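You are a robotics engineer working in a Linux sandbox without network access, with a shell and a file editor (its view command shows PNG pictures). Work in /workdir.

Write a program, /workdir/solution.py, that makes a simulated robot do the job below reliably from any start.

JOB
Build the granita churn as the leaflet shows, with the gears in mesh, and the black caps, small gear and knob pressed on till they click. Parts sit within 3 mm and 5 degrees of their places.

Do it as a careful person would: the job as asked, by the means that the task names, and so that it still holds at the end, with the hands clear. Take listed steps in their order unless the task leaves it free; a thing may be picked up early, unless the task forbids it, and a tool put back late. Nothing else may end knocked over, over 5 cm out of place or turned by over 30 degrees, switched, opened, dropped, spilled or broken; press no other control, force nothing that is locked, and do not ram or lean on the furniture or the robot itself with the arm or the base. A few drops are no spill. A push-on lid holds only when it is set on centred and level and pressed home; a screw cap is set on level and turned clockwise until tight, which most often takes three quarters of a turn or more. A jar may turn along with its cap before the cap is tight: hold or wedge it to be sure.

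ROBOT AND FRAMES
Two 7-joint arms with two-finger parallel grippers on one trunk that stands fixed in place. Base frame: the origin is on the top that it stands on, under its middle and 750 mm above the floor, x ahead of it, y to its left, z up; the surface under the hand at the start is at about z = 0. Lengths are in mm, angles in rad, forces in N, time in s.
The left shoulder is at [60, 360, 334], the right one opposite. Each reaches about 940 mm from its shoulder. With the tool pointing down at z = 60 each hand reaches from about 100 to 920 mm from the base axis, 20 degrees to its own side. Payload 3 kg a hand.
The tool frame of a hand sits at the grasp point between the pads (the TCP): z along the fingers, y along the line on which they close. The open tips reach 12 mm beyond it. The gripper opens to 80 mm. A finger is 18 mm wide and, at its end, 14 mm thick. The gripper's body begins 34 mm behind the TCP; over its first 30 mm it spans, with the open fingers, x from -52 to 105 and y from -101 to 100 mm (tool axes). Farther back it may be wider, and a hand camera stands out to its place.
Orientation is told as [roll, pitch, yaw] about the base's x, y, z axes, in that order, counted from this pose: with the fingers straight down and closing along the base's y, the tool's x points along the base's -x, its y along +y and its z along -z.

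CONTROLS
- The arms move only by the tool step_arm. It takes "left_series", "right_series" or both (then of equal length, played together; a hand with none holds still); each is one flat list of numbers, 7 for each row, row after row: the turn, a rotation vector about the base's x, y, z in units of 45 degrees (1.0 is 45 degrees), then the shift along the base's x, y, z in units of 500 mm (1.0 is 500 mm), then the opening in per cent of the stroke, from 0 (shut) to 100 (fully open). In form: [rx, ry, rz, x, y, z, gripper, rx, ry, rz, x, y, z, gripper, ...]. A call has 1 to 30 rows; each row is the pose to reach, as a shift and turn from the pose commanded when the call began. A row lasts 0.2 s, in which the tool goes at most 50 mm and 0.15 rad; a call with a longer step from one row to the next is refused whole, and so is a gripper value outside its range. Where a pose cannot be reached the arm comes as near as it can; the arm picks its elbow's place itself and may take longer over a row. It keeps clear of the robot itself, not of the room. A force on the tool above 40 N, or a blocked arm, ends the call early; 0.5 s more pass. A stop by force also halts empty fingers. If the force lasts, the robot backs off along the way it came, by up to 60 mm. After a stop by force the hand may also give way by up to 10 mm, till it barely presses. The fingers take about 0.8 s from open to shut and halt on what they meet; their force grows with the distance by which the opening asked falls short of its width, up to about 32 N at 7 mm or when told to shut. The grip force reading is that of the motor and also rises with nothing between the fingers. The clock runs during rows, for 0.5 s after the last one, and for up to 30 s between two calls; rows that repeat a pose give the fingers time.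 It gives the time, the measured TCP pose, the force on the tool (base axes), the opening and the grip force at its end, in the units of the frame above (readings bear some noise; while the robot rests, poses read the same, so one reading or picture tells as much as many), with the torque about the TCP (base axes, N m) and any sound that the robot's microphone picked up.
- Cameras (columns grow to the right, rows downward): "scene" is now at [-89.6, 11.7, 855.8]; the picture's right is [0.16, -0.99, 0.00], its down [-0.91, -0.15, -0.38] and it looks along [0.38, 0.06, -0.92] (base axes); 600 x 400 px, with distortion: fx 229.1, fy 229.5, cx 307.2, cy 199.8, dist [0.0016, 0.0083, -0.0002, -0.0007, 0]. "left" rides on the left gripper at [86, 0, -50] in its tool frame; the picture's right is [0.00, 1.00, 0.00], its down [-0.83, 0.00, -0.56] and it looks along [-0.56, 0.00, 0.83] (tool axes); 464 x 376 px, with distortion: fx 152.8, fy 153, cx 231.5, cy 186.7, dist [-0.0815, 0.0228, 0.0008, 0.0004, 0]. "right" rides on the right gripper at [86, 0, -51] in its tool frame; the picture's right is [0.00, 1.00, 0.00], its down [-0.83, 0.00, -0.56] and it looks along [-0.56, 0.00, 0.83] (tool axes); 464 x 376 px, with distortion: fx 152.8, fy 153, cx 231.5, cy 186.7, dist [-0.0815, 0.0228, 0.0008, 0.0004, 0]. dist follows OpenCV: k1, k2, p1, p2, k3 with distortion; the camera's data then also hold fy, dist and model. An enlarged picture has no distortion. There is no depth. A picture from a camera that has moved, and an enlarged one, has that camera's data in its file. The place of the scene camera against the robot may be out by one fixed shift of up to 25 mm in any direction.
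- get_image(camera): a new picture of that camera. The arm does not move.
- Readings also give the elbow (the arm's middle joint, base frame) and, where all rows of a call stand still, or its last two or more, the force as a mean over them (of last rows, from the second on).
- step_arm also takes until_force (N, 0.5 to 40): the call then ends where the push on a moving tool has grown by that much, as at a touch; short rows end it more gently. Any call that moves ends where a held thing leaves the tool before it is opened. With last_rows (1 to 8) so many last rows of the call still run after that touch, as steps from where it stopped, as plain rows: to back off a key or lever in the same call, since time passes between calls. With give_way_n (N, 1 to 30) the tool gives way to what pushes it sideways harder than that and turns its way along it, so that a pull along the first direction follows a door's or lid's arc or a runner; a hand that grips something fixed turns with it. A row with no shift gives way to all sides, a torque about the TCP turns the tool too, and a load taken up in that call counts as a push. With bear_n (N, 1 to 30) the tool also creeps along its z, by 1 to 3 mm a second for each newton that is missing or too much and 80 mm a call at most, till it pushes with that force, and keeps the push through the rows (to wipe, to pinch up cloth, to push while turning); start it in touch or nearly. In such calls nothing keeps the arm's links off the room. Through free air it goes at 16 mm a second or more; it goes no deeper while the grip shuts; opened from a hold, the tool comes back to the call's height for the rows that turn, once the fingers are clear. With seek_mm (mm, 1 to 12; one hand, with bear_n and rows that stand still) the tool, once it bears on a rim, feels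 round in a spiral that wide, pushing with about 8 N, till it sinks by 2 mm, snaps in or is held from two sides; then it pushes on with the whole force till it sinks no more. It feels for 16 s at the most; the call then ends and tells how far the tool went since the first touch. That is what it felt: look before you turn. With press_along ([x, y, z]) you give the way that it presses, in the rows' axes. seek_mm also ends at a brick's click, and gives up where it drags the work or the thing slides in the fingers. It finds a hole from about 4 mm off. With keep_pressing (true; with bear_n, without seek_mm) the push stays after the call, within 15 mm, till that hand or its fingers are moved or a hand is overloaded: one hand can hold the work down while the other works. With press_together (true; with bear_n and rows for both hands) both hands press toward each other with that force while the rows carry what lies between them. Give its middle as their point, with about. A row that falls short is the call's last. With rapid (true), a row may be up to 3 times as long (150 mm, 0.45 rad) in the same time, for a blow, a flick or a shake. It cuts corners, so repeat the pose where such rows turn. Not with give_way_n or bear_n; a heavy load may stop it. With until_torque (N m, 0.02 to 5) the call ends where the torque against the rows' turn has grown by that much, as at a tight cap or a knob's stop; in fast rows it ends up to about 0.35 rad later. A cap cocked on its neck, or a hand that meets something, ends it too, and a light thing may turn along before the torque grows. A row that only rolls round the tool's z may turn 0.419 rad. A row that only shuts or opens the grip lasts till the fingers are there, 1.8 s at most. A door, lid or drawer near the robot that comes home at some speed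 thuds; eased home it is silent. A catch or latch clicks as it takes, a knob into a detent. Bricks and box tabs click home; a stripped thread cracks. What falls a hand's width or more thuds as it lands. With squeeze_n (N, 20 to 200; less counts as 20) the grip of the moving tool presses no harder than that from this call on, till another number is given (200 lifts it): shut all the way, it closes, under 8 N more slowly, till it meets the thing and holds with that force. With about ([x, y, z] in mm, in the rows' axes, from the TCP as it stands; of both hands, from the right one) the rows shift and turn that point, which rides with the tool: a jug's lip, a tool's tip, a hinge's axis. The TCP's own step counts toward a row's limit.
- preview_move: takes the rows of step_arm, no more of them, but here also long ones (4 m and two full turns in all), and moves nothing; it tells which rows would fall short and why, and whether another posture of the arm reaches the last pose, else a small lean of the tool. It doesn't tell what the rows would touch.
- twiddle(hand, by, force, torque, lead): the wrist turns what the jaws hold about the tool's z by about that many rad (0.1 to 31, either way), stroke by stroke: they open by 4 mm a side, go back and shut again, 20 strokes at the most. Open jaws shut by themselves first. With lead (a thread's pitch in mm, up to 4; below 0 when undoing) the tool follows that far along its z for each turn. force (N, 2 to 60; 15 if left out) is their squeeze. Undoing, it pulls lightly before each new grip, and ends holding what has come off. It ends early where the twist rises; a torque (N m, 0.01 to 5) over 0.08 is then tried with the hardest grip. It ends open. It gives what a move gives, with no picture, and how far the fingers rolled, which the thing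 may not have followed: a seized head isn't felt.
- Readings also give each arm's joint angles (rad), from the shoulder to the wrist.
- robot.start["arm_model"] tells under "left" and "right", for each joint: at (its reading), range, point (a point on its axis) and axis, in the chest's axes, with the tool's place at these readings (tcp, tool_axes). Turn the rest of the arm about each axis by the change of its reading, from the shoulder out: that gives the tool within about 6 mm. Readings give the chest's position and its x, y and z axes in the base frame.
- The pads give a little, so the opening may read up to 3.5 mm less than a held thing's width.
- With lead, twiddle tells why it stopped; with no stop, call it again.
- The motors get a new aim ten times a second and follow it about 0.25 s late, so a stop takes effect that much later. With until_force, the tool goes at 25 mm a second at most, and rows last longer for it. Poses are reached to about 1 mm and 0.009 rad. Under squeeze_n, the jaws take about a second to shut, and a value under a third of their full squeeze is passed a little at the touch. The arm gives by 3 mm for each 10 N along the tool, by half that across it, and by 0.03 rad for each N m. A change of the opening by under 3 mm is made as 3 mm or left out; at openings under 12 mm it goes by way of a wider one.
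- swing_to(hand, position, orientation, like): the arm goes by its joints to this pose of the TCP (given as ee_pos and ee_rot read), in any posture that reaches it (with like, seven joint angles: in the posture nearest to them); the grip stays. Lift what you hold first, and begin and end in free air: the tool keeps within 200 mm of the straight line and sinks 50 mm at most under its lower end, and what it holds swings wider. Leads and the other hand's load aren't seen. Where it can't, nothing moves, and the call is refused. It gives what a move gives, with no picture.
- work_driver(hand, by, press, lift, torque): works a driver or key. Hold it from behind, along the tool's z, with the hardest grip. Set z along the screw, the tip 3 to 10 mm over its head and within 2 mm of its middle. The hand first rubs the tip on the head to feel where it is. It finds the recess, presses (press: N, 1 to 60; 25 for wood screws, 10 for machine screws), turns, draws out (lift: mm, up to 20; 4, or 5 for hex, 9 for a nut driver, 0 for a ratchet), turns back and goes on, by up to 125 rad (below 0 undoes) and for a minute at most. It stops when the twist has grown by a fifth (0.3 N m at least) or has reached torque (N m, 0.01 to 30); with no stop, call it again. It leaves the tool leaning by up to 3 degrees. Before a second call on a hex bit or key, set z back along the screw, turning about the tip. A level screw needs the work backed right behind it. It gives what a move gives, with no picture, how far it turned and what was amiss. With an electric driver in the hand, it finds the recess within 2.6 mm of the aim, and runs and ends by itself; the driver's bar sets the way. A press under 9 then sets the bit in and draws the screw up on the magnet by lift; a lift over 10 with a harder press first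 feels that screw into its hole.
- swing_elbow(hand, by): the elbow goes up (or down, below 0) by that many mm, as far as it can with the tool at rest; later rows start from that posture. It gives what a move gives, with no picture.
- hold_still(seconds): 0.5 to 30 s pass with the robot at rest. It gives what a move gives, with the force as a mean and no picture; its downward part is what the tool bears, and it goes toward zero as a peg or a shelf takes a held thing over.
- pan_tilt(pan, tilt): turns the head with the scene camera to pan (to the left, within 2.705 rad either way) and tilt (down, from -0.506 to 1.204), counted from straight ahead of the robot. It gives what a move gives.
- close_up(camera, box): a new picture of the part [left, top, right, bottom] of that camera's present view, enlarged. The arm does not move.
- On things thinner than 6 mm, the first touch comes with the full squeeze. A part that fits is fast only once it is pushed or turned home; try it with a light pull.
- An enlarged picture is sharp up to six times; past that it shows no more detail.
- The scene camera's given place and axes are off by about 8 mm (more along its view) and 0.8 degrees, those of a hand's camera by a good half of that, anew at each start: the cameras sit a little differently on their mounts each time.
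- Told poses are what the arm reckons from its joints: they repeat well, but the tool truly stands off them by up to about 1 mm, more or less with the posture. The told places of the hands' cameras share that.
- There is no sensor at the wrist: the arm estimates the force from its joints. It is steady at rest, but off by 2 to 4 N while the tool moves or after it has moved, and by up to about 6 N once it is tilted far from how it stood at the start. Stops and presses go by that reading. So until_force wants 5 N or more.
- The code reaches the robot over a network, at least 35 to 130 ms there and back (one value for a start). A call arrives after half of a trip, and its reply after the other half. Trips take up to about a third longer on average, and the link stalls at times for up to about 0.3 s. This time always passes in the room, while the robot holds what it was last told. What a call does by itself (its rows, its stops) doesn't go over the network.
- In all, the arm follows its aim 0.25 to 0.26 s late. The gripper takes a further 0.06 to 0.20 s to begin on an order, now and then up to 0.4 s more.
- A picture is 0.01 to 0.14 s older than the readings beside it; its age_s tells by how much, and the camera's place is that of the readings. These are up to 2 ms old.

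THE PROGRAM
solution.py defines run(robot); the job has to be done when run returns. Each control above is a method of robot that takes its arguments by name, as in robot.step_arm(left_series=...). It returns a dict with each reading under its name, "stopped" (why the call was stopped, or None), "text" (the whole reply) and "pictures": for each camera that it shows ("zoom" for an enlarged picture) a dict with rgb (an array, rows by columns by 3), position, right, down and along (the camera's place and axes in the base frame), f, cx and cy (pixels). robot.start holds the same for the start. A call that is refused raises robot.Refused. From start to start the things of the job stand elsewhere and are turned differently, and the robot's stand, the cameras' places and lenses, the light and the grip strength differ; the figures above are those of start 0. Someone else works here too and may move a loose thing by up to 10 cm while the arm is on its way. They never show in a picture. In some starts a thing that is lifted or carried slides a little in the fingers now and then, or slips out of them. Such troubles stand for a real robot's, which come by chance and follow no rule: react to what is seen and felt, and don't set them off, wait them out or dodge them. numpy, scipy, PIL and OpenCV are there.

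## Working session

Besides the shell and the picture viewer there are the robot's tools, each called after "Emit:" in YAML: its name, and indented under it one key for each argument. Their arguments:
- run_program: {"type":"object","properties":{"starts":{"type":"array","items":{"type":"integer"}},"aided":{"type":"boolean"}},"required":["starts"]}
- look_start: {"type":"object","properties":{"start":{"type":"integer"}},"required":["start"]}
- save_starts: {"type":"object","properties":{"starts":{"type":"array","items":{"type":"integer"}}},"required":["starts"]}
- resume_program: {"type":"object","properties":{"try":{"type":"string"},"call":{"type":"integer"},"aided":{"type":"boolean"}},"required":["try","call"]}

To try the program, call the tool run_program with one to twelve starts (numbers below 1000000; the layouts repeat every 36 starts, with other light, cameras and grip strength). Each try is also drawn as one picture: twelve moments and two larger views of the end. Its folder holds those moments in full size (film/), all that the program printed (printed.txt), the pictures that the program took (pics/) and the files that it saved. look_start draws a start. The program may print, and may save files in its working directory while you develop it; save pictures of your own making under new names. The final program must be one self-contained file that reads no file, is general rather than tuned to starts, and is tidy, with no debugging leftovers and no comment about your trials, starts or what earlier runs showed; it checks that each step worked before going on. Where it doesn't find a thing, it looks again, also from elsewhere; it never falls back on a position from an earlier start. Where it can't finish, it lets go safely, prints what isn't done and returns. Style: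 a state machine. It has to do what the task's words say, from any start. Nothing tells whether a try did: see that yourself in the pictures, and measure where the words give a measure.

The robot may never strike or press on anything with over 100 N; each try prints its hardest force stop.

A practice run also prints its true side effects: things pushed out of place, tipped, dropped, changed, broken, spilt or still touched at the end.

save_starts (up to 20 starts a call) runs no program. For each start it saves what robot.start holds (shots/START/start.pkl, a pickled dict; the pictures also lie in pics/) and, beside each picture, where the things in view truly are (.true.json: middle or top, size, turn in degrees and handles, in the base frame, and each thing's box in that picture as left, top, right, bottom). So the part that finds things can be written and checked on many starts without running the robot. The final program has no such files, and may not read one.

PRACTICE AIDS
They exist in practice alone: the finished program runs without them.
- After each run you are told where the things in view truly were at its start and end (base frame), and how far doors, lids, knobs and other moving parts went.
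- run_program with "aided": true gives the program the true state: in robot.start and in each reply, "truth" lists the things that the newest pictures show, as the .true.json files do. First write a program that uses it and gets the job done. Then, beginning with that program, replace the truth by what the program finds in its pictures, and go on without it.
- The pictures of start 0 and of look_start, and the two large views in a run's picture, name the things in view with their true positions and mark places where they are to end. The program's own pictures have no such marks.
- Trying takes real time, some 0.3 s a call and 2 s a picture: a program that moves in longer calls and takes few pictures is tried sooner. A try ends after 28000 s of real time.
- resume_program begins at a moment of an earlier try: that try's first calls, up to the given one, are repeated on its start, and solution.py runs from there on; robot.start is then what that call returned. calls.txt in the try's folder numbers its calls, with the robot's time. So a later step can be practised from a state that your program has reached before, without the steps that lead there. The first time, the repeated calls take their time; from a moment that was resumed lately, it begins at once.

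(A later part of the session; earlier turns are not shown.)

```bash
cd /workdir; cat src/d_fit.py src/e_arm.py
```

```text
# ---------------------------------------------------------------- pictures and the edge fitter

def camera_pose(picture):
    pose = np.eye(4)
    axes = np.stack([picture['right'], picture['down'], picture['along']], 1)
    pose[:3, :3] = Rotation.from_matrix(axes).as_matrix()
    pose[:3, 3] = picture['position']
    return pose


def sample(image, pixels):
    """The image's values at (column, row) positions of any array shape."""
    flat = np.asarray(pixels, np.float32).reshape(-1, 2)
    padded = np.zeros((-(-len(flat) // 512) * 512, 2), np.float32)
    padded[:len(flat)] = flat
    values = cv2.remap(image, padded.reshape(-1, 512, 2), None, cv2.INTER_LINEAR,
                       borderMode=cv2.BORDER_REPLICATE)
    return values.reshape((-1,) + image.shape[2:])[:len(flat)].reshape(np.shape(pixels)[:-1] + image.shape[2:])


def tones_of(rgb, floor):
    """Lightness and two colour differences, all as logarithms so that shade hardly alters the colour."""
    red, green, blue = np.moveaxis(np.log(rgb.astype(np.float32) + floor), 2, 0)
    return np.dstack([(red + green + blue) / 3, 1.2 * (red - green), 0.6 * (red + green) - 1.2 * blue])


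def wood_tone(tones, guess=(0.24, 0.5), spread=0.3):
    """The median tone of the pixels whose colour is near the guess; None if there are few."""
    pixels = tones[::4, ::4].reshape(-1, 3)
    for width in (spread, 0.1):
        near = pixels[norm(pixels[:, 1:] - guess) < width]
        if len(near) < 0.04 * len(pixels):
            return None
        tone = np.median(near, 0)
        guess = tone[1:]
    return tone


def window(values, limits, soft):
    return np.clip(np.minimum(values - limits[0], limits[1] - values) / soft + 0.5, 0, 1)


class View:
    """A picture without distortion, with its camera's pose and the (shape, pose) pairs in its way."""

    def __init__(self, picture, pose, blockers=(), wood=None):
        self.rgb, self.f = np.ascontiguousarray(picture['rgb']), picture['f']
        self.centre = np.array([picture['cx'], picture['cy']], float)
        self.pose, self.blockers = pose, list(blockers)
        self.size = np.array(self.rgb.shape[1::-1])
        if picture.get('dist') is not None:
            given = np.array([[self.f, 0, self.centre[0]], [0, picture['fy'], self.centre[1]], [0, 0, 1]])
            self.rgb = cv2.undistort(self.rgb, given, np.asarray(picture['dist'], float), None, self.matrix())
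        self.wood = wood

    def colours(self):
        """Hue and saturation, with the wood as white balance, and lightness against the wood nearby."""
        tones = tones_of(cv2.GaussianBlur(self.rgb.astype(np.float32), (0, 0), 0.8), 8)
        wood = wood_tone(tones) if self.wood is None else wood_tone(tones, self.wood[1:], 0.12)
        if wood is not None:
            self.wood = wood
        elif self.wood is None:
            self.wood = np.array([np.median(tones[..., 0]), 0.24, 0.5])
        light, a, b = np.moveaxis(tones - self.wood.astype(np.float32), 2, 0)
        wooden = (np.hypot(a, b) < 0.12).astype(np.float32)
        nearby = cv2.blur(light * wooden, (61, 61)) / (cv2.blur(wooden, (61, 61)) + 0.03)
        return np.degrees(np.arctan2(b + 0.52, a + 0.26)) % 360, np.hypot(a + 0.26, b + 0.52), light - nearby

    def open(self):
        """Which pixels show the room, and not a blocker or the picture's blank rim."""
        pixels = np.stack(np.meshgrid(*[np.arange(1.5, extent, 4) for extent in self.size]), -1)
        shown = self.shows(origin(self.pose) + 200 * self.rays(pixels.reshape(-1, 2)), 4.0).reshape(pixels.shape[:2])
        shown = np.kron(shown, np.ones((4, 4), bool))[:self.size[1], :self.size[0]]
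        return shown & ndimage.binary_erosion(self.rgb.any(2), iterations=2)

    def likeness(self, paint):
        """0 to 1 for each pixel: how much it looks like the paint."""
        shares = [window(*each) for each in zip(self.colours, paint, (8, 0.14, 0.25))]
        return np.prod(shares, 0).astype(np.float32)

    def matrix(self):
        return np.array([[self.f, 0, self.centre[0]], [0, self.f, self.centre[1]], [0, 0, 1]])

    def project(self, points):
        local = (np.asarray(points, float) - self.pose[:3, 3]) @ self.pose[:3, :3]
        return self.centre + self.f * local[..., :2] / np.maximum(local[..., 2:], 1.0)

    def contains(self, pixels, border=3):
        return ((pixels >= border) & (pixels <= self.size - 1 - border)).all(-1)

    def rays(self, pixels):
        flat = (np.asarray(pixels, float) - self.centre) / self.f
        return np.concatenate([flat, np.ones_like(flat[..., :1])], -1) @ self.pose[:3, :3].T

    def on_level(self, pixels, z):
        """Where the pixels' rays meet the level z."""
        rays = self.rays(pixels)
        return origin(self.pose) + rays * (z - self.pose[2, 3]) / np.minimum(rays[..., 2:], -1e-3)

    def pixel_size(self, point):
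        return max((point - origin(self.pose)) @ self.pose[:3, 2], 20.0) / self.f

    @functools.lru_cache(maxsize=20)
    def blurred(self, sigma):
        """The picture's tones, blurred."""
        return cv2.GaussianBlur(tones_of(self.rgb, 20), (0, 0), sigma)

    def shows(self, points, margin=1.5):
        """Which points (base frame) lie in the picture with no blocker before them."""
        shown = self.contains(self.project(points))
        for shape, pose in self.blockers:
            back = inverse(pose)
            shown[shown] = ~shape.hides(carry(back, points[shown]), carry(back, origin(self.pose)), margin)
        return shown


def edge_normals(shape, pose, view, points, directions):
    """The edges' normals in the picture, and the change of tone to be expected along each."""
    pixels = view.project(carry(pose, points))
    normals = unit(view.project(carry(pose, points + 0.1 * directions)) - pixels)[:, ::-1] * (1, -1)
    if shape.paint.tint is None:
        return normals, np.zeros((len(points), 3))
    back, step = inverse(pose), np.clip(0.7 / view.pixel_size(origin(pose)), 1, 4) * normals
    sides = carry(back, origin(view.pose) + view.rays(np.vstack([pixels + step, pixels - step])))
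    ahead, behind = shape.shows_paint(sides, carry(back, origin(view.pose))).reshape(2, -1).astype(float)
    return normals, np.outer(ahead - behind, unit(np.array(shape.paint.tint, float)))


def visible_edges(shape, pose, view, spacing=5.0):
    """The shape's edge points (own frame) that the view should show, with what edge_normals() tells."""
    eye = carry(inverse(pose), origin(view.pose))
    points, directions = shape.edges(eye, spacing * view.pixel_size(origin(pose)))
    keep = view.shows(carry(pose, points))
    keep[keep] = ~shape.hides(points[keep], eye)
    if not keep.any():
        return points[keep], np.zeros((0, 2)), np.zeros((0, 3))
    return (points[keep], *edge_normals(shape, pose, view, points[keep], directions[keep]))


def edge_count(shape, pose, views):
    return sum(len(visible_edges(shape, pose, view)[0]) for view in views)


def edge_strength(change, expected):
    """0 to 1: how much a change of tone looks like an edge; one of the wrong sense counts little."""
    size = norm(change)
    sense = (change * expected).sum(-1) / np.maximum(size, 1e-6)
    return size / (size + 0.05) * np.clip(0.8 + 2 * sense, 0.1, 1)


def nearest_edges(view, pixels, normals, expected, reach):
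    """For each pixel, the offset along its normal to the likeliest edge, and that edge's strength."""
    blur = round(max(0.7, reach / 6), 1)
    offsets = np.arange(-reach - blur, reach + 1.2 * blur, blur / 2)
    lines = pixels[:, None] + offsets[:, None] * normals[:, None]
    along = normals[:, None, ::-1] * (1, -1)
    profile = np.mean([sample(view.blurred(blur), lines + side * along) for side in (-1.5, 0, 1.5)], 0)
    change = profile[:, 2:] - profile[:, :-2]
    slope = norm(change)
    before, here, after = slope[:, :-2], slope[:, 1:-1], slope[:, 2:]
    places = offsets[2:-2] + blur / 4 * (after - before) / np.maximum(2 * here - before - after, 1e-9)
    peaks = (here > before) & (here >= after) & (here > 0.01)
    strength = peaks * edge_strength(change[:, 1:-1], expected[:, None])
    best = (strength * np.exp(-np.minimum((1.5 * places / reach) ** 2, 20))).argmax(1)
    rows = np.arange(len(pixels))
    return places[rows, best] * (strength[rows, best] > 0), strength[rows, best]


def best_step(shape, pose, views, steps, blur):
    """The pose after the one of `steps` (as for nudged) that lays its edges best on the views'."""
    steps = np.asarray(steps, float)
    turns = Rotation.from_rotvec(steps[:, 3:]).as_matrix()
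    score = np.zeros(len(steps))
    for view in views:
        points, normals, expected = visible_edges(shape, pose, view, 4.0)
        every = slice(None, None, len(points) // 160 + 1)
        points, normals, expected = points[every], normals[every], expected[every]
        if len(points):
            pixels = view.project(carry(pose, points @ turns.transpose(0, 2, 1) + steps[:, None, :3]))
            image = view.blurred(round(blur, 1))
            change = sample(image, pixels + normals * blur / 2) - sample(image, pixels - normals * blur / 2)
            score += (edge_strength(change, expected) * view.contains(pixels)).mean(1)
    return nudged(pose, steps[score.argmax()])


def search(shape, pose, views, span, pitch=3.0):
    """Tries all poses within `span` (as for nudged) of the given one, about `pitch` pixels apart."""
    size = np.mean([view.pixel_size(origin(pose)) for view in views])
    extent = norm(shape.edges(Z * 1e3, 10.0)[0][:, :2]).max()
    scale = np.r_[np.ones(3), np.full(3, extent)] / size
    while np.prod(2 * np.ceil(span * scale / pitch) + 1) > 4000:
        pitch *= 1.15
    axes = [np.linspace(-out, out, 2 * int(np.ceil(out * each / pitch)) + 1) for out, each in zip(span, scale)]
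    pose = best_step(shape, pose, views, list(itertools.product(*axes)), 0.6 * pitch)
    return search(shape, pose, views, (np.asarray(span) > 0) * pitch / scale) if pitch > 4.5 else pose


def pixel_slopes(view, pose, points, normals):
    """How far each edge point moves along its normal for a small nudge of the shape, and of the camera."""
    to_camera = inverse(view.pose) @ pose
    local = carry(to_camera, points)
    pull = view.f / local[:, 2:] * np.c_[normals, -(normals * local[:, :2]).sum(1) / local[:, 2]]
    own = pull @ to_camera[:3, :3]
    return np.hstack([own, np.cross(points, own), -pull, -np.cross(local, pull)])


def fit(shape, pose, views, freedom, reaches=(8, 5, 3, 2, 2), camera_freedom=np.zeros(6)):
    """Refines a pose on the views' edges; `freedom` is how far it may be out, as for nudged().

    With `camera_freedom` the views' own poses are refined too, all by the same nudge.
    Returns the pose and the share of the shape's edges that the pictures bear out.
    """
    freedom = np.r_[freedom, camera_freedom].astype(float)
    free = np.flatnonzero(freedom)
    total, support = np.zeros(12), 0.0
    for reach in reaches:
        rows, misses, weights = [], [], []
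        for view in views:
            points, normals, expected = visible_edges(shape, pose, view)
            if len(points):
                offsets, strength = nearest_edges(view, view.project(carry(pose, points)), normals, expected, reach)
                rows.append(pixel_slopes(view, pose, points, normals)[:, free])
                misses.append(offsets)
                weights.append(strength)
        if sum(map(len, misses)) < 12:
            return pose, 0.0
        rows, misses, weights = np.vstack(rows), np.concatenate(misses), np.concatenate(weights)
        prior = 4.0 / freedom[free] ** 2
        step = np.zeros(len(free))
        for width in reach * np.array([0.6, 0.4, 0.3, 0.25, 0.25]):
            trust = weights / (1 + ((misses - rows @ step) / width) ** 2) ** 2
            step = np.linalg.solve(rows.T * trust @ rows + np.diag(prior),
                                   rows.T * trust @ misses - prior * total[free])
        support = np.mean((weights > 0.2) & (np.abs(misses - rows @ step) < 1.2))
        change = np.zeros(12)
        change[free] = step
        pose, total = nudged(pose, change[:6]), total + change
        for view in views:
            view.pose = nudged(view.pose, change[6:])
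    return pose, float(support)


def evidence(shape, pose, view):
    """How far a view bears a pose out: by the edges, by the paint, and how much of the shape it shows."""
    points, normals, expected = visible_edges(shape, pose, view)
    if len(points) < 8:
        return 0.0, 0.0, 0.0
    offsets, strength = nearest_edges(view, view.project(carry(pose, points)), normals, expected, 3)
    support = np.mean((strength > 0.2) * np.clip(2 - np.abs(offsets) / 0.9, 0, 1))
    outline = view.project(carry(pose, shape.skin))
    low, high = outline.min(0), outline.max(0)
    pitch = (high - low).max() / 22
    pixels = np.stack(np.meshgrid(*[np.arange(a - 3 * pitch, b + 3 * pitch, pitch) for a, b in zip(low, high)]), -1)
    back, eye = inverse(pose), origin(view.pose)
    depth = view.pixel_size(carry(pose, shape.skin.mean(0))) * view.f
    sights = (eye + view.rays(pixels) * depth).reshape(-1, 3)
    inside = shape.shows_paint(carry(back, sights), carry(back, eye)).reshape(pixels.shape[:2])
    around = ndimage.binary_dilation(inside, iterations=3) & ~ndimage.binary_dilation(inside)
    shown = view.shows(sights).reshape(inside.shape)
    like = sample(view.likeness(shape.paint), pixels)
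    inner, outer = [like[mask & shown].sum() / max((mask & shown).sum(), 1) for mask in (inside, around)]
    return float(support), float(inner - 0.7 * outer), (inside & shown).sum() / max(inside.sum(), 1)

# ---------------------------------------------------------------- the arms' geometry

UPPER_ARM, FOREARM, WRIST = np.array([82.5, 0, 316]), np.array([-82.5, 0, 384]), np.array([-88.0, 0, 207])
MAST_BALLS = np.array([(21 - 0.2 * z, 0, z, 22) for z in range(120, 800, 30)] + [(-110, 0, 850, 80)], float)
# Balls (x, y, z, radius) around each link of the right arm, in that link's frame.
LINK_BALLS = [np.array(balls, float) for balls in (
    [(0, 0, 110, 62), (0, 0, 190, 62), (30, 0, 265, 62), (82.5, 50, 316, 62), (82.5, -50, 316, 62)],
    [(-70, 0, 60, 62), (-82.5, 0, 130, 60), (-82.5, 0, 195, 58)],
    [(0, 55, -130, 45), (0, 75, -65, 42), (0, 60, 0, 60)],
    [(0, 0, 0, 56), (-88, 0, -35, 50), (-88, 0, 20, 50), (-88, 0, 75, 48)],
    [(0, y, -68, 40) for y in (-70, -25, 25, 70)] + [(90, 0, -68, 26), (-40, 0, -65, 28),
                                                     (0, 45, -12, 26), (0, -45, -12, 26), (0, 0, -10, 24)])]
UPPER_BALLS, HAND_BALLS = len(LINK_BALLS[0]), len(LINK_BALLS[-1])


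def about_z(angles):
    cos, sin, zero = np.cos(angles), np.sin(angles), np.zeros_like(angles)
    return np.stack([cos, -sin, zero, sin, cos, zero, zero, zero, zero + 1], -1).reshape(zero.shape + (3, 3))


def about_y(angles):
    cos, sin, zero = np.cos(angles), np.sin(angles), np.zeros_like(angles)
    return np.stack([cos, zero, sin, zero, zero + 1, zero, -sin, zero, cos], -1).reshape(zero.shape + (3, 3))


def ball_gaps(balls, others):
    """The least gap between each set of `balls` and the `others`."""
    apart = norm(balls[..., None, :3] - others[:, :3]) - balls[..., None, 3] - others[:, 3]
    return apart.min((-2, -1))


class Arm:
    """Kinematics of one arm; the left one is the mirror image of the right."""

    def __init__(self, model, chest):
        self.side = np.sign(model['axis'][0][2])
        self.signs = np.where(np.arange(7) % 2, 1.0, self.side)
        self.shoulder = np.add(model['point'][0], chest)
        self.limits = np.array(model['range'])
        x, y, top = self.shoulder
        self.column = np.array([(x, y, z, 66) for z in np.arange(40, top - 30, 50)]
                               + [(x, y, top, 90), (x - 80, y, 45, 85)])

    def links(self, joints):
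        """The (origin, axes) of the upper arm, elbow, forearm, wrist and tool."""
        q = np.moveaxis(np.asarray(joints, float) * self.signs, -1, 0)
        upper = about_z(q[0]) @ about_y(q[1]) @ about_z(q[2])
        lower = upper @ about_y(q[3])
        fore = lower @ about_z(q[4])
        hand = fore @ about_y(q[5])
        elbow = self.shoulder + upper @ UPPER_ARM
        wrist = elbow + lower @ FOREARM
        return [(self.shoulder + 0 * elbow, upper), (elbow, lower), (wrist, fore), (wrist, hand),
                (wrist + hand @ WRIST, hand @ about_z(q[6]))]

    def tool(self, joints):
        pose = np.eye(4)
        pose[:3, 3], pose[:3, :3] = self.links(joints)[-1]
        return pose

    def balls(self, joints, load=np.zeros((0, 4))):
        """Balls around the moving links, and around the `load` (tool frame), for each posture."""
        sets = []
        mirrored = [balls * (1, self.side, 1, 1) for balls in LINK_BALLS]
        for (place, axes), balls in zip(self.links(joints), mirrored[:-1] + [np.vstack([load, mirrored[-1]])]):
            centres = place[..., None, :] + balls[:, :3] @ np.swapaxes(axes, -1, -2)
            sets.append(np.concatenate([centres, np.broadcast_to(balls[:, 3:], centres.shape[:-1] + (1,))], -1))
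        return np.concatenate(sets, -2)

    def postures(self, pose, count=200):
        """The ways to reach a pose with the elbow more or less up, out of `count` angles of the last joint."""
        last = np.linspace(*self.limits[6], count + 2)[1:-1] * self.side
        hand = pose[:3, :3] @ about_z(-last)
        wrist = origin(pose) - self.shoulder - hand @ WRIST
        in_hand = np.einsum('nji,nj->ni', hand, wrist)
        a, b = norm(UPPER_ARM), norm(FOREARM)
        branches = []
        with np.errstate(invalid='ignore'):
            bend = (np.arccos(((wrist ** 2).sum(1) - a * a - b * b) / (2 * a * b))
                    + np.arctan2(UPPER_ARM[0], UPPER_ARM[2]) - np.arctan2(FOREARM[0], FOREARM[2]))
            in_lower = about_y(-bend) @ UPPER_ARM + FOREARM
            spread = np.arccos(in_lower[:, 2] / np.hypot(in_hand[:, 0], in_hand[:, 2]))
            for flip in (1, -1):
                nod = wrap(flip * spread - np.arctan2(in_hand[:, 0], in_hand[:, 2]) - 1.3) + 1.3
                in_fore = np.einsum('nij,nj->ni', about_y(nod), in_hand)
                twist = wrap(np.arctan2(0 * bend, in_lower[:, 0]) - np.arctan2(in_fore[:, 1], in_fore[:, 0]))
                upper = hand @ about_y(-nod) @ about_z(-twist) @ about_y(-bend)
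                for lean in (1, -1):
                    branches.append(np.stack([np.arctan2(lean * upper[:, 1, 2], lean * upper[:, 0, 2]),
                                              lean * np.arccos(np.clip(upper[:, 2, 2], -1, 1)),
                                              np.arctan2(lean * upper[:, 2, 1], -lean * upper[:, 2, 0]),
                                              bend, twist, nod, last], 1))
            joints = np.vstack(branches) * self.signs
            return joints[(self.slack(joints) > 0.03).all(1) & (np.abs(joints[:, 2]) < 1.4)]

    def slack(self, joints):
        """How far each joint is from its stops; a stretched elbow counts as at a stop."""
        low = np.where(np.arange(7) == 3, 0.62, self.limits[:, 0])
        return np.minimum(joints - low, self.limits[:, 1] - joints)


class Trunk:
    """The robot's fixed parts, and the fences that its own guard draws around each arm's foot and shoulder."""

    SHOULDER_FENCE = 135.0

    def __init__(self, shoulders):
        self.shape, self.shoulders, self.axes = trunk_shape(shoulders), np.array(shoulders), np.array(shoulders)[:, :2]
        fences = [(x, y, z) + (FOOT_RADIUS + 4) * circle(120) for x, y in self.axes for z in range(4, 260, 5)]
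        outside = self.shape.skin[norm(self.shape.skin[:, None, :2] - self.axes).min(1) > FOOT_RADIUS + 2]
        self.balls = np.vstack([as_balls(outside, 4.0), as_balls(np.vstack(fences), 0.0)])

    def way_out(self, points):
        """The shift that takes points on the bench out from under the arms' feet."""
        nearest = min((points[:, None, :2] - self.axes).reshape(-1, 2), key=norm)
        return np.r_[unit(nearest) * max(FOOT_RADIUS + 7 - norm(nearest), 0), 0]


class Room:
    """What an arm has to keep clear of: small balls on things, the bench, the walls and the rest of the robot."""

    def __init__(self, things, walls, trunk, robot_balls):
        self.things = np.vstack([things, trunk.balls])
        self.walls, self.trunk, self.robot_balls = np.array(walls), trunk, robot_balls
        self.tree = cKDTree(self.things[:, :3], balanced_tree=False)

    def around_hand(self, pose, gap):
        """The room left around the gripper; the fingertips may come close to the bench."""
        corners = carry(pose, hand_corners(round(gap)))
        if corners[:8, 2].min() < 0.8:
            return -1.0
        room = min(30.0, corners[8:, 2].min(), (self.walls - corners[:, :2]).min(),
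                   norm(corners[:, None] - self.trunk.shoulders).min() - Trunk.SHOULDER_FENCE)
        near = self.things[self.tree.query_ball_point(carry(pose, Z * -55), 150)]
        local = carry(inverse(pose), near[:, :3])
        close = (np.abs(local[:, 0] - 28) < 115) & (local[:, 2] < 42)
        return (hand_shape(round(gap)).distance(local[close]) - near[close, 3]).min(initial=room)

    def around_points(self, points):
        apart, index = self.tree.query(points, eps=0.08, distance_upper_bound=130)
        return apart - self.things[np.minimum(index, len(self.things) - 1), 3]

    def around_arm(self, arm, joints, load=np.zeros((0, 4)), with_hand=True):
        """The room left around the arm in each posture."""
        balls = arm.balls(joints, load)
        tested = balls if with_hand else balls[..., :-HAND_BALLS - len(load), :]
        room = np.min([self.around_points(tested[..., :3]), tested[..., 2], (self.walls - tested[..., :2]).min(-1)], 0)
        return np.min([(room - tested[..., 3]).min(-1), ball_gaps(tested, self.robot_balls),
                       ball_gaps(balls[..., UPPER_BALLS + 1:, :], arm.column) + 8], 0)

    def around_trunk(self, points):
        return self.trunk.shape.distance(points).min()

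    def best_posture(self, arm, poses, bound=np.inf):
        """The cost of the best way through `poses`, and its posture at the first; None if none is within `bound`."""
        chain = []
        for pose in reversed(poses):
            options = arm.postures(pose)
            if not len(options):
                return None
            chain.insert(0, options[norm(chain[0][:, None] - options).argmin(1)] if chain else options)
        joints = np.stack(chain, 1)
        joints = joints[np.abs(np.diff(joints, axis=1)).max((1, 2), initial=0) < 0.9]
        cost = (joints ** 2 @ (0.04, 0, 0.5, 0, 0.15, 0, 0)).max(1)
        cost += 6 * np.maximum(0.25 - arm.slack(joints), 0).sum(2).max(1)
        order = cost.argsort()[:min(40, (cost < bound).sum())]
        if not len(order):
            return None
        room = self.around_arm(arm, joints[order], with_hand=False).min(1)
        cost = np.where(room > 12, cost[order] + np.maximum(60 - room, 0) / 25, np.inf)
        return (cost.min(), joints[order[cost.argmin()], 0]) if cost.min() < bound else None

    def waypoints(self, arm, start, goal, load):
        """Clear postures scattered around the straight way between two, with the hand hardly more tilted."""
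        dice, count = np.random.default_rng(0), 1500
        shares = np.clip(dice.uniform(-0.3, 1.3, (count, 1)), 0, 1)
        scatter = dice.normal(size=(count, 7)) * dice.uniform(0.08, 0.6, (count, 1))
        scatter[:, 5] = 0.3 * scatter[:, 5] - scatter[:, 1] - scatter[:, 3]
        joints = np.vstack([start, goal, start + shares * (goal - start) + scatter * (1, 0.8, 0.6, 0.8, 0.4, 1, 1)])
        tilts = np.arccos(-arm.links(joints)[-1][1][:, 2, 2].clip(-1, 1))
        joints = joints[2:][(tilts[2:] < tilts[:2].max() + 0.45) & (arm.slack(joints[2:]) > 0.08).all(1)]
        return joints[self.around_arm(arm, joints, load) > 35][:130]

    def routes(self, arm, start, goal, load):
        """Yields clear ways between two postures as lists of postures, the shorter ones first."""
        ends = self.around_arm(arm, np.array([start, goal]), load)

        @functools.cache
        def clear(a, b):
            joints = np.linspace(nodes[a], nodes[b], 2 + int(np.abs(nodes[b] - nodes[a]).max() / 0.04))
            needed = np.min([np.full(len(joints), 25.0)] + [room - 4 + 25 * np.abs(joints - end)[:, :6].max(1)
                                                            for end, room in zip((start, goal), ends)], 0)
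            return (self.around_arm(arm, joints, load) > needed).all()

        nodes = np.array([start, goal])
        if clear(0, 1):
            yield [goal]
        nodes = np.vstack([nodes, self.waypoints(arm, start, goal, load)])
        lengths = norm((nodes[:, None] - nodes) * (1, 1, 0.7, 0.8, 0.5, 0.5, 0.3)) + 0.3
        lengths[0, 1] = np.inf
        for _ in range(900):
            before, way = dijkstra(lengths, indices=0, return_predecessors=True)[1], [1]
            while way[0] > 0:
                way.insert(0, before[way[0]])
            if way[0] < 0:
                return
            legs = list(zip(way, way[1:]))
            blocked = next((leg for leg in legs[:1] + legs[:0:-1] if not clear(*sorted(leg))), None)
            if blocked is None:
                yield list(nodes[way[1:]])
            lengths[blocked or legs[0]] = np.inf
```

```bash
cd /workdir; cat src/f_hand.py src/g_kit.py
```

```text
# ---------------------------------------------------------------- driving the hands

FINEST_PIXEL = 0.17  # mm; the shapes are no truer than that


class Trouble(Exception):
    """A step did not go as planned; the state machine decides what to do about it."""


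class NoWay(Trouble):
    """An arm found no clear way to where it should go."""


class Lost(Trouble):
    """A part is not where it should be."""


class StandMoved(Trouble):
    """The stand is not where it was."""


class Hand:
    """One arm with its gripper and camera."""

    STROKE = 80.0

    def __init__(self, robot, name):
        self.robot, self.name, self.reading = robot, name, robot.start
        self.arm = Arm(robot.start['arm_model'][name], robot.start['chest position'])
        self.lens = robot.start['pictures'][name]
        self.mounts = [inverse(self.pose) @ camera_pose(self.lens)]
        self.correction, self.aimed = np.eye(4), False
        self.opening = self.STROKE
        self.load, self.held_gap = np.zeros((0, 4)), 0.0
        self.clicks, self.wood = 0, None

    @property
    def pose(self):
        pose = shift(*self.reading[self.name + '_ee_pos'])
        pose[:3, :3] = Rotation.from_euler('xyz', self.reading[self.name + '_ee_rot']).as_matrix()
        return pose @ POINTING_DOWN

    @property
    def joints(self):
        return np.array(self.reading[self.name + '_joint angles'])

    @property
    def gap(self):
        return self.reading[self.name + '_finger_gap']

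    @property
    def force(self):
        return np.array(self.reading[self.name + '_force'])

    @property
    def mount(self):
        """Where the camera is told to sit on the tool, averaged over the readings."""
        mount = shift(*np.median([origin(pose) for pose in self.mounts], 0))
        mount[:3, :3] = Rotation.from_matrix([pose[:3, :3] for pose in self.mounts]).mean().as_matrix()
        return mount

    def take_on(self, points):
        """From now on the hand carries a thing with these points (tool frame)."""
        self.load, self.held_gap = as_balls(thinned(points, 20), 12.0), self.gap

    def unload(self):
        self.load, self.held_gap = np.zeros((0, 4)), 0.0

    def note(self, reading):
        self.reading = reading
        self.clicks += any(word in str(reading.get('heard')) for word in ('snap', 'click'))
        if self.gap < max(self.held_gap - 5, self.held_gap / 2):
            self.unload()
            raise Lost(f'the {self.name} hand has lost its load')
        return reading

    def series(self, steps):
        return {self.name + '_series': [float(value) for step in steps for value in (
            *np.divide(step[3:], PI / 4), *np.divide(step[:3], 500), 100 * self.opening / self.STROKE)]}

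    def can_follow(self, poses):
        """Whether the robot itself finds the way through these poses in reach."""
        steps = [np.r_[origin(pose) - origin(self.pose), rotvec_between(self.pose, pose)] for pose in poses]
        return 'every row is in reach' in self.robot.preview_move(**self.series(steps))['text']

    def rows(self, steps, **options):
        """Plays steps (shift, turn) from the commanded pose; tells whether all of them were played."""
        reading = self.note(self.robot.step_arm(**self.series(steps), **options))
        if any('out of reach' in key for key in reading):
            raise Trouble(f'the {self.name} arm fell short of its pose')
        return not reading['stopped']

    def slide(self, way, turning=(0, 0, 0), pace=30.0, **options):
        """Moves the tool by `way` in a straight line, `pace` mm to a row; tells whether nothing stopped it."""
        count = max(1, int(np.ceil(max(norm(way) / pace, norm(turning) / 0.11))))
        step = np.r_[way, turning] / count
        return all(self.rows(np.outer(np.arange(1, min(30, count - done) + 1), step), **options)
                   for done in range(0, count, 30))

    def move(self, pose, **options):
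        if not self.slide(origin(pose) - origin(self.pose), rotvec_between(self.pose, pose), **options):
            raise Trouble(f'the {self.name} hand was stopped on its way')

    def align(self, pose, points):
        """Moves to a pose and takes up what the arm lags, till `points` (tool frame) are over their places."""
        for _ in range(4):
            self.move(pose)
            if norm((carry(pose, points) - carry(self.pose, points))[:, :2]).max() < 0.6:
                break

    def grip(self, opening, **options):
        self.opening = float(np.clip(opening, 0, self.STROKE))
        self.rows(np.zeros((1, 6)), **options)

    def wait(self, seconds=0.5):
        self.note(self.robot.hold_still(seconds=seconds))

    def travel(self, goal, room):
        """Goes by the joints to a posture, on a way that is clear of the room."""
        for _ in range(3):
            start = self.joints
            for way in itertools.islice(room.routes(self.arm, start, goal, self.load), 4):
                try:
                    for begin, end in zip([start] + way, way):
                        count = int(np.ceil(np.abs(end - begin)[:6].max() / 1.0 + 1e-6))
                        for joints in np.linspace(begin, end, count + 1)[1:]:
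                            self.swing(joints)
                    return
                except self.robot.Refused:
                    if np.abs(self.joints - start).max() > 0.05:
                        break
            else:
                break
        raise NoWay(f'the {self.name} arm found no clear way')

    def swing(self, joints):
        pose = self.arm.tool(joints)
        angles = Rotation.from_matrix((pose @ POINTING_DOWN)[:3, :3]).as_euler('xyz')
        reading = self.note(self.robot.swing_to(hand=self.name, position=origin(pose).tolist(),
                                                orientation=angles.tolist(), like=joints.tolist()))
        if reading['stopped']:
            raise Trouble(f'the {self.name} arm was stopped on its way: {reading["stopped"]}')

    def view(self, picture):
        told = camera_pose(picture)
        self.mounts = self.mounts[-40:] + [inverse(self.pose) @ told]
        tool = told @ inverse(self.mount)
        view = View(picture, told @ self.correction, [(hand_shape(round(self.gap)), tool)], self.wood)
        view.hand, view.told, view.tool = self, told, tool
        return view

    def look_wide(self):
        return self.view(self.robot.get_image(camera=self.name)['pictures'][self.name])

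    def look(self, box):
        box = [int(round(value)) for value in box]
        return self.view(self.robot.close_up(camera=self.name, box=box)['pictures']['zoom'])

    def look_at(self, points, margin):
        """An enlarged picture that takes in the points and `margin` mm around them."""
        lens = self.lens
        local = carry(inverse(self.pose @ self.mount @ self.correction), np.atleast_2d(points))
        depth = np.maximum(local[:, 2:], 30)
        flat = np.clip(local[:, :2] / depth, -1.6, 1.6)
        square = (flat ** 2).sum(1, keepdims=True)
        bulge = 1 + lens['dist'][0] * square + lens['dist'][1] * square ** 2
        pixels = (lens['cx'], lens['cy']) + lens['f'] * flat * bulge
        extra = lens['f'] * margin / depth * np.sqrt(1 + square)
        size = np.array(lens['rgb'].shape[1::-1])
        low, high = (pixels - extra).min(0), (pixels + extra).max(0)
        half = size / 2 * np.clip(((high - low) / size).max(), max(1 / 6, FINEST_PIXEL * lens['f'] / depth.mean()), 1)
        middle = np.clip((low + high) / 2, half, size - half)
        return self.look(np.r_[middle - half, middle + half])


# ---------------------------------------------------------------- how the parts lie, are held and go together

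CELL = 3.0
BENCH = np.stack(np.meshgrid(np.arange(-20, 790, CELL), np.arange(-1000, 790, CELL), indexing='ij'), -1)
PAD = np.array([(x, 0, z) for x in np.linspace(-9, 9, 19) for z in np.linspace(-7, 11.7, 19)])
LEANS = ((0.0, 0.0), (0.2, 0.5), (-0.2, 0.6), (0.4, 1.0), (-0.4, 1.2), (0.6, 1.8))
FINE = (0.0, PI / 36, -PI / 36)
EASY, HARD = 5.5, 30.0  # bounds on the cost of a plan; a grasp that costs more will only do for a tug

# The closing fingers turn the part on the bench by `skew`.
Grasp = collections.namedtuple('Grasp', 'pose width cost skew', defaults=[0.0])


def pinches(width, tip, top, headings, leans=LEANS, x=0.0, y=0.0, cost=0.0, beyond=0.0):
    """Grasps with the fingertips at the height `tip`, and the pads, as far as they lie below `top`, around (x, y).

    That point lies `beyond` mm farther out toward the tips of a leaning hand.
    """
    grasps = []
    for heading, (lean, lean_cost) in itertools.product(headings, leans):
        pose = tool_at(0, 0, 0, heading, lean)
        pad, ahead = carry(pose, PAD), unit(pose[:3, 2] * (1, 1, 0))
        z = max(tip - pad[:, 2].min(), 2.5 - carry(pose, hand_corners(0)[8:])[:, 2].min())
        touching = pad[pad[:, 2] + z < top]
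        if len(touching) > 12:
            middle = touching.mean(0) + beyond * ahead
            if np.sum(np.abs((touching - middle) @ ahead + 2 * (cost > HARD)) < 0.5) >= 3:
                grasps.append(Grasp(shift(x - middle[0], y - middle[1], z) @ pose, width, cost + lean_cost))
    return grasps


def reaches(width, tip, top, headings, cost=0.0):
    """Grasps with the hand leaning far over, for things that lie close to the robot."""
    leans = ((-0.55, 2.0), (0.8, 2.2), (0.88, 2.4), (0.95, 2.6), (-0.62, 2.8))
    return [grasp for beyond in (0, 3, 5.5, 8, 10.5) for grasp in pinches(
        width, tip, top, headings, leans, cost=cost + beyond ** 2 / 12 + HARD * (beyond > 4), beyond=beyond)]


def askew(grasps):
    """The grasps, and the same with the hand turned so that it has to swing the part round as it closes."""
    return grasps + [Grasp(turn(Z * skew) @ grasp.pose, grasp.width, grasp.cost + 3 + 4 * abs(skew), skew)
                     for grasp in grasps for skew in (0.3, -0.3, 0.65, -0.65)]


def spins(period):
    """The turns after which a thing is the same again; a period of 0 stands for a round thing."""
    return np.arange(0, 2 * PI - 0.01, period or PI / 12)


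class Rest:
    """A way in which a part lies on the bench; `pose` is the part's pose in a frame on the bench below it.

    It is looked for at the height `level`. It is the same again after a turn by `period`,
    and nearly the same after one by `alike`.
    """

    def __init__(self, shape, level, period, grasps, alike=None, pose=np.eye(4)):
        self.shape, self.level, self.pose = shape.moved(pose), level, pose
        self.period, self.alike = period, alike or period
        self.grasps = sorted(grasps, key=lambda grasp: grasp.cost)
        self.radius = norm(self.shape.skin[:, :2]).max()

    def stencil(self):
        """Weights, a millimetre apart, that respond to the paint as it shows from straight above."""
        reach = np.arange(-np.ceil(self.radius) - 21, np.ceil(self.radius) + 22)
        points = np.stack(np.meshgrid(reach, reach, [0], indexing='ij'), -1).reshape(-1, 3)
        inside = np.concatenate([self.shape.shows_paint(chunk, Z * 1e5) for chunk in np.array_split(points, 20)])
        apart = ndimage.distance_transform_edt(~inside.reshape(len(reach), -1))
        inside, around = apart < 1.5, (apart > 6) & (apart < 20)
        return (inside / inside.sum() - 0.9 * around / around.sum()).astype(np.float32)

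    def response(self, share, yaw):
        size = len(self.stencil)
        cells = 2 * int(size / CELL / 2) + 1
        warp = cv2.getRotationMatrix2D((size // 2, size // 2), np.degrees(yaw), 1 / CELL)
        warp[:, 2] += cells // 2 - size // 2
        weights = cv2.warpAffine(cv2.GaussianBlur(self.stencil, (0, 0), CELL / 2), warp, (cells, cells))
        return cv2.filter2D(share, -1, weights * CELL ** 2, borderType=cv2.BORDER_REPLICATE)


# Built in, a part is the same again after a turn by `period`.
Kind = collections.namedtuple('Kind', 'name shape period rests')


def upright(name, shape, level, period, grasps, alike=None):
    return Kind(name, shape, period, [Rest(shape, level, period, grasps, alike)])


def knob_kind():
    """The knob lies on its side: a hand that leans one way takes it, and leans the other way to set it on."""
    shape, lying = knob_shape(), shift(-16.5, 0, 8.5) @ turn(Y * np.radians(88))
    grasps = (pinches(18, 1.4, 15.6, [0], ((PI / 4, 0.0), (0.65, 0.4), (0.92, 0.6)), x=2.5)
              + askew(pinches(18, 1.4, 15.6, [0, PI], LEANS[:5], cost=EASY) + reaches(18, 1.4, 13, [0, PI], EASY))
              + pinches(33, 1.4, 15.6, [PI / 2, -PI / 2], LEANS[:5], cost=EASY + 3)
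              + reaches(33, 1.4, 13, [PI / 2, -PI / 2], EASY + 3))
    return Kind('knob', shape, 0, [Rest(shape, 9, 2 * PI, grasps, PI, lying)])


STAND = upright('stand', stand_shape(), 80, PI, [])
PACK = upright('chiller pack', pack_shape(), 80, PI,
               askew(pinches(20, 75.8, 92, [0]) + reaches(20, 75.8, 92, [0]))
               + pinches(66, 75.8, 92, [PI / 2], cost=0.2) + pinches(66, 82, 92, [PI / 2], cost=1.7)
               + [grasp for x in (20, -20) for grasp in pinches(20, 75.8, 92, [0], x=x, cost=1.2)]
               + reaches(66, 80, 92, [PI / 2]))
CAN = upright('can', can_shape(), 103, 0,
              pinches(3.6, 78, 105, [0, PI], y=40.6) + pinches(3.6, 95.7, 105, [0, PI], y=40.6, cost=2.5))
PADDLE = upright('paddle', paddle_shape(), 70, PI / 2, pinches(10, 110, 134, np.arange(4) * PI / 8))
LID = upright('lid', lid_shape(), 9, 0,
              pinches(27, 12, 27, [0]) + pinches(27, 17, 27, [0], cost=2.0) + reaches(27, 13, 27, FINE))
BRIDGE = upright('bridge', bridge_shape(), 6, 2 * PI,
                 [grasp for x in (2, 18, -15, 55, -50, 88, -88) for grasp in pinches(
                     30, 1.6, 9, [0, PI], x=x, cost=abs(x - 2) / 15)]
                 + pinches(7.5, 11.5, 24, np.arange(1, 24) * PI / 12, x=AXLE_X, cost=5.0), PI)
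CAP = upright('cap', cap_shape(), 12, 0, pinches(19, 2.2, 16, [0]) + reaches(19, 2.2, 16, FINE))
SMALL_GEAR = upright('small gear', small_gear_shape(), 10, PI / 6,
                     pinches(16.5, 13.2, 20.5, [0, PI / 12]) + reaches(16.5, 13, 20.5, np.arange(4) * PI / 24))
BETWEEN_TEETH = CRANK_TO_TOOTH + PI / 24 + spins(PI / 12)
LARGE_GEAR = upright('large gear', large_gear_shape(), 8, 2 * PI,
                     pinches(50.5, 1.6, 11, BETWEEN_TEETH) + reaches(50.5, 1.6, 11, BETWEEN_TEETH), PI / 12)
KNOB = knob_kind()

# The leaflet's steps. A part goes to the place `at` on its `base`, at the height `z` and the turn `yaw`
# in the stand's frame. It first meets something `lead` mm above that.
Step = collections.namedtuple('Step', 'kind base at z yaw lead clicks')
STEPS = (
    [Step(PACK, STAND, carry(pose, -Y * SLOT_Y)[:2], FLOOR_Z, yaw_of(pose), 73, False) for pose in QUARTERS]
    + [Step(CAN, STAND, (0, 0), FLOOR_Z, 0, 94, False),
       Step(PADDLE, STAND, (0, 0), 16, 0, 101, False),
       Step(LID, PADDLE, (0, 0), 110, 0, 55, False),
       Step(BRIDGE, STAND, (0, 0), BRIDGE_Z, 0, 25, False)]
    + [Step(CAP, STAND, (side * POST_X, 0), 150, 0, 14, True) for side in (1, -1)]
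    + [Step(SMALL_GEAR, BRIDGE, (0, 0), 150.8, np.radians(11.4), 15, True),
       Step(LARGE_GEAR, BRIDGE, (AXLE_X, 0), 151, -PI / 2, 16, False),
       Step(KNOB, LARGE_GEAR, (CRANK_RADIUS, 0), 163.3, 0, 14, True)])


class Part:
    """A part of the kit. Its pose is told in the frame of its `holder`: the bench (None), a hand or the stand."""

    def __init__(self, kind, rest, spot):
        self.kind, self.shape = kind, kind.shape
        self.lay(rest, spot)

    def lay(self, rest, spot):
        self.rest, self.holder, self.local = rest, None, spot @ rest.pose

    def attach(self, holder, pose):
        self.holder, self.local = holder, inverse(holder.pose) @ pose

    @property
    def pose(self):
        return self.local if self.holder is None else self.holder.pose @ self.local

    @property
    def spot(self):
        return self.pose @ inverse(self.rest.pose)

    @property
    def skin(self):
        return carry(self.pose, self.shape.skin)


# ---------------------------------------------------------------- choosing a grasp and the ways to and from it

# The poses of a way lead from free air down to the `end`-th of the poses that were on offer.
Way = collections.namedtuple('Way', 'cost poses lift posture end')
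NEAR, RELEASE = 35.0, 9.0
DRIFTS = ((0, 0.0), (70, 0.0), (70, 0.9), (70, -0.9), (130, 0.0), (110, 1.5), (110, -1.5))  # how far, and which way round


def opening_for(grasp):
    return min(Hand.STROKE, (grasp.width + 18 * abs(np.sin(grasp.skew))) / np.cos(grasp.skew) + 12)


def tightness(room):
    return 2.5 * np.exp(-room / 7) if room > 1.5 else np.inf


def on_bench(pose):
    return pose[2, 3] < FLOOR_Z - 2


def priced(room, targets, hold, gap):
    """The (cost, tool pose) pairs for holding a part at each of the `targets` (cost, pose)."""
    return [(cost + tightness(room.around_hand(pose @ hold, gap)), pose @ hold) for cost, pose in targets]


def between(start, end, count):
    return [shift(*(origin(end) - origin(start)) * share) @ start for share in np.linspace(0, 1, count)]


def passable(room, near, hover, gap, load):
    """Whether the hand and its load have room between two poses close to the robot."""
    poses = between(near, hover, 7)
    passed = np.vstack([carry(pose, load) for pose in poses[2:]])
    slanting = norm(origin(hover)[:2] - origin(near)[:2]) > 1
    return (room.around_trunk(passed) > 4 and (not slanting or room.around_points(passed).min() > 3)
            and all(room.around_hand(pose, gap) > 1.5 for pose in poses))


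def best_way(room, arm, ends, gap, load, bound, lifts=(NEAR, 22.0), rise=130.0):
    """The cheapest way down to one of the `ends` (cost, tool pose), with `load` (points) in the hand on part of it.

    Its last stretch, as long as one of the `lifts`, is plumb. Close to the robot it may come in on a slant.
    """
    best = None
    for index, (cost, end) in sorted(enumerate(ends), key=lambda each: each[1][0]):
        if cost >= bound:
            break
        outward = np.r_[min(origin(end)[:2] - np.vstack([(0, 0), room.trunk.axes]), key=norm), 0]
        close = norm(outward) < 300
        least = close and room.best_posture(arm, [end], bound - cost)
        for (drift, aside), lift in itertools.product(DRIFTS, lifts) if least else [(DRIFTS[0], lifts[0])] * (not close):
            extra = cost + drift / 300 + abs(aside) / 2 + (lifts[0] - lift) / 15
            if close and extra + least[0] >= bound:
                continue
            near, hover = raised(end, lift), shift(*carry(turn(Z * aside), drift * unit(outward)) + Z * rise) @ end
            found = ((not close or passable(room, near, hover, gap, load))
                     and room.best_posture(arm, between(hover, near, 2 + close) + [end], bound - extra))
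            if found:
                bound = extra + found[0]
                best = Way(bound, [hover, near, end], lift, found[1], index)
    return best
```

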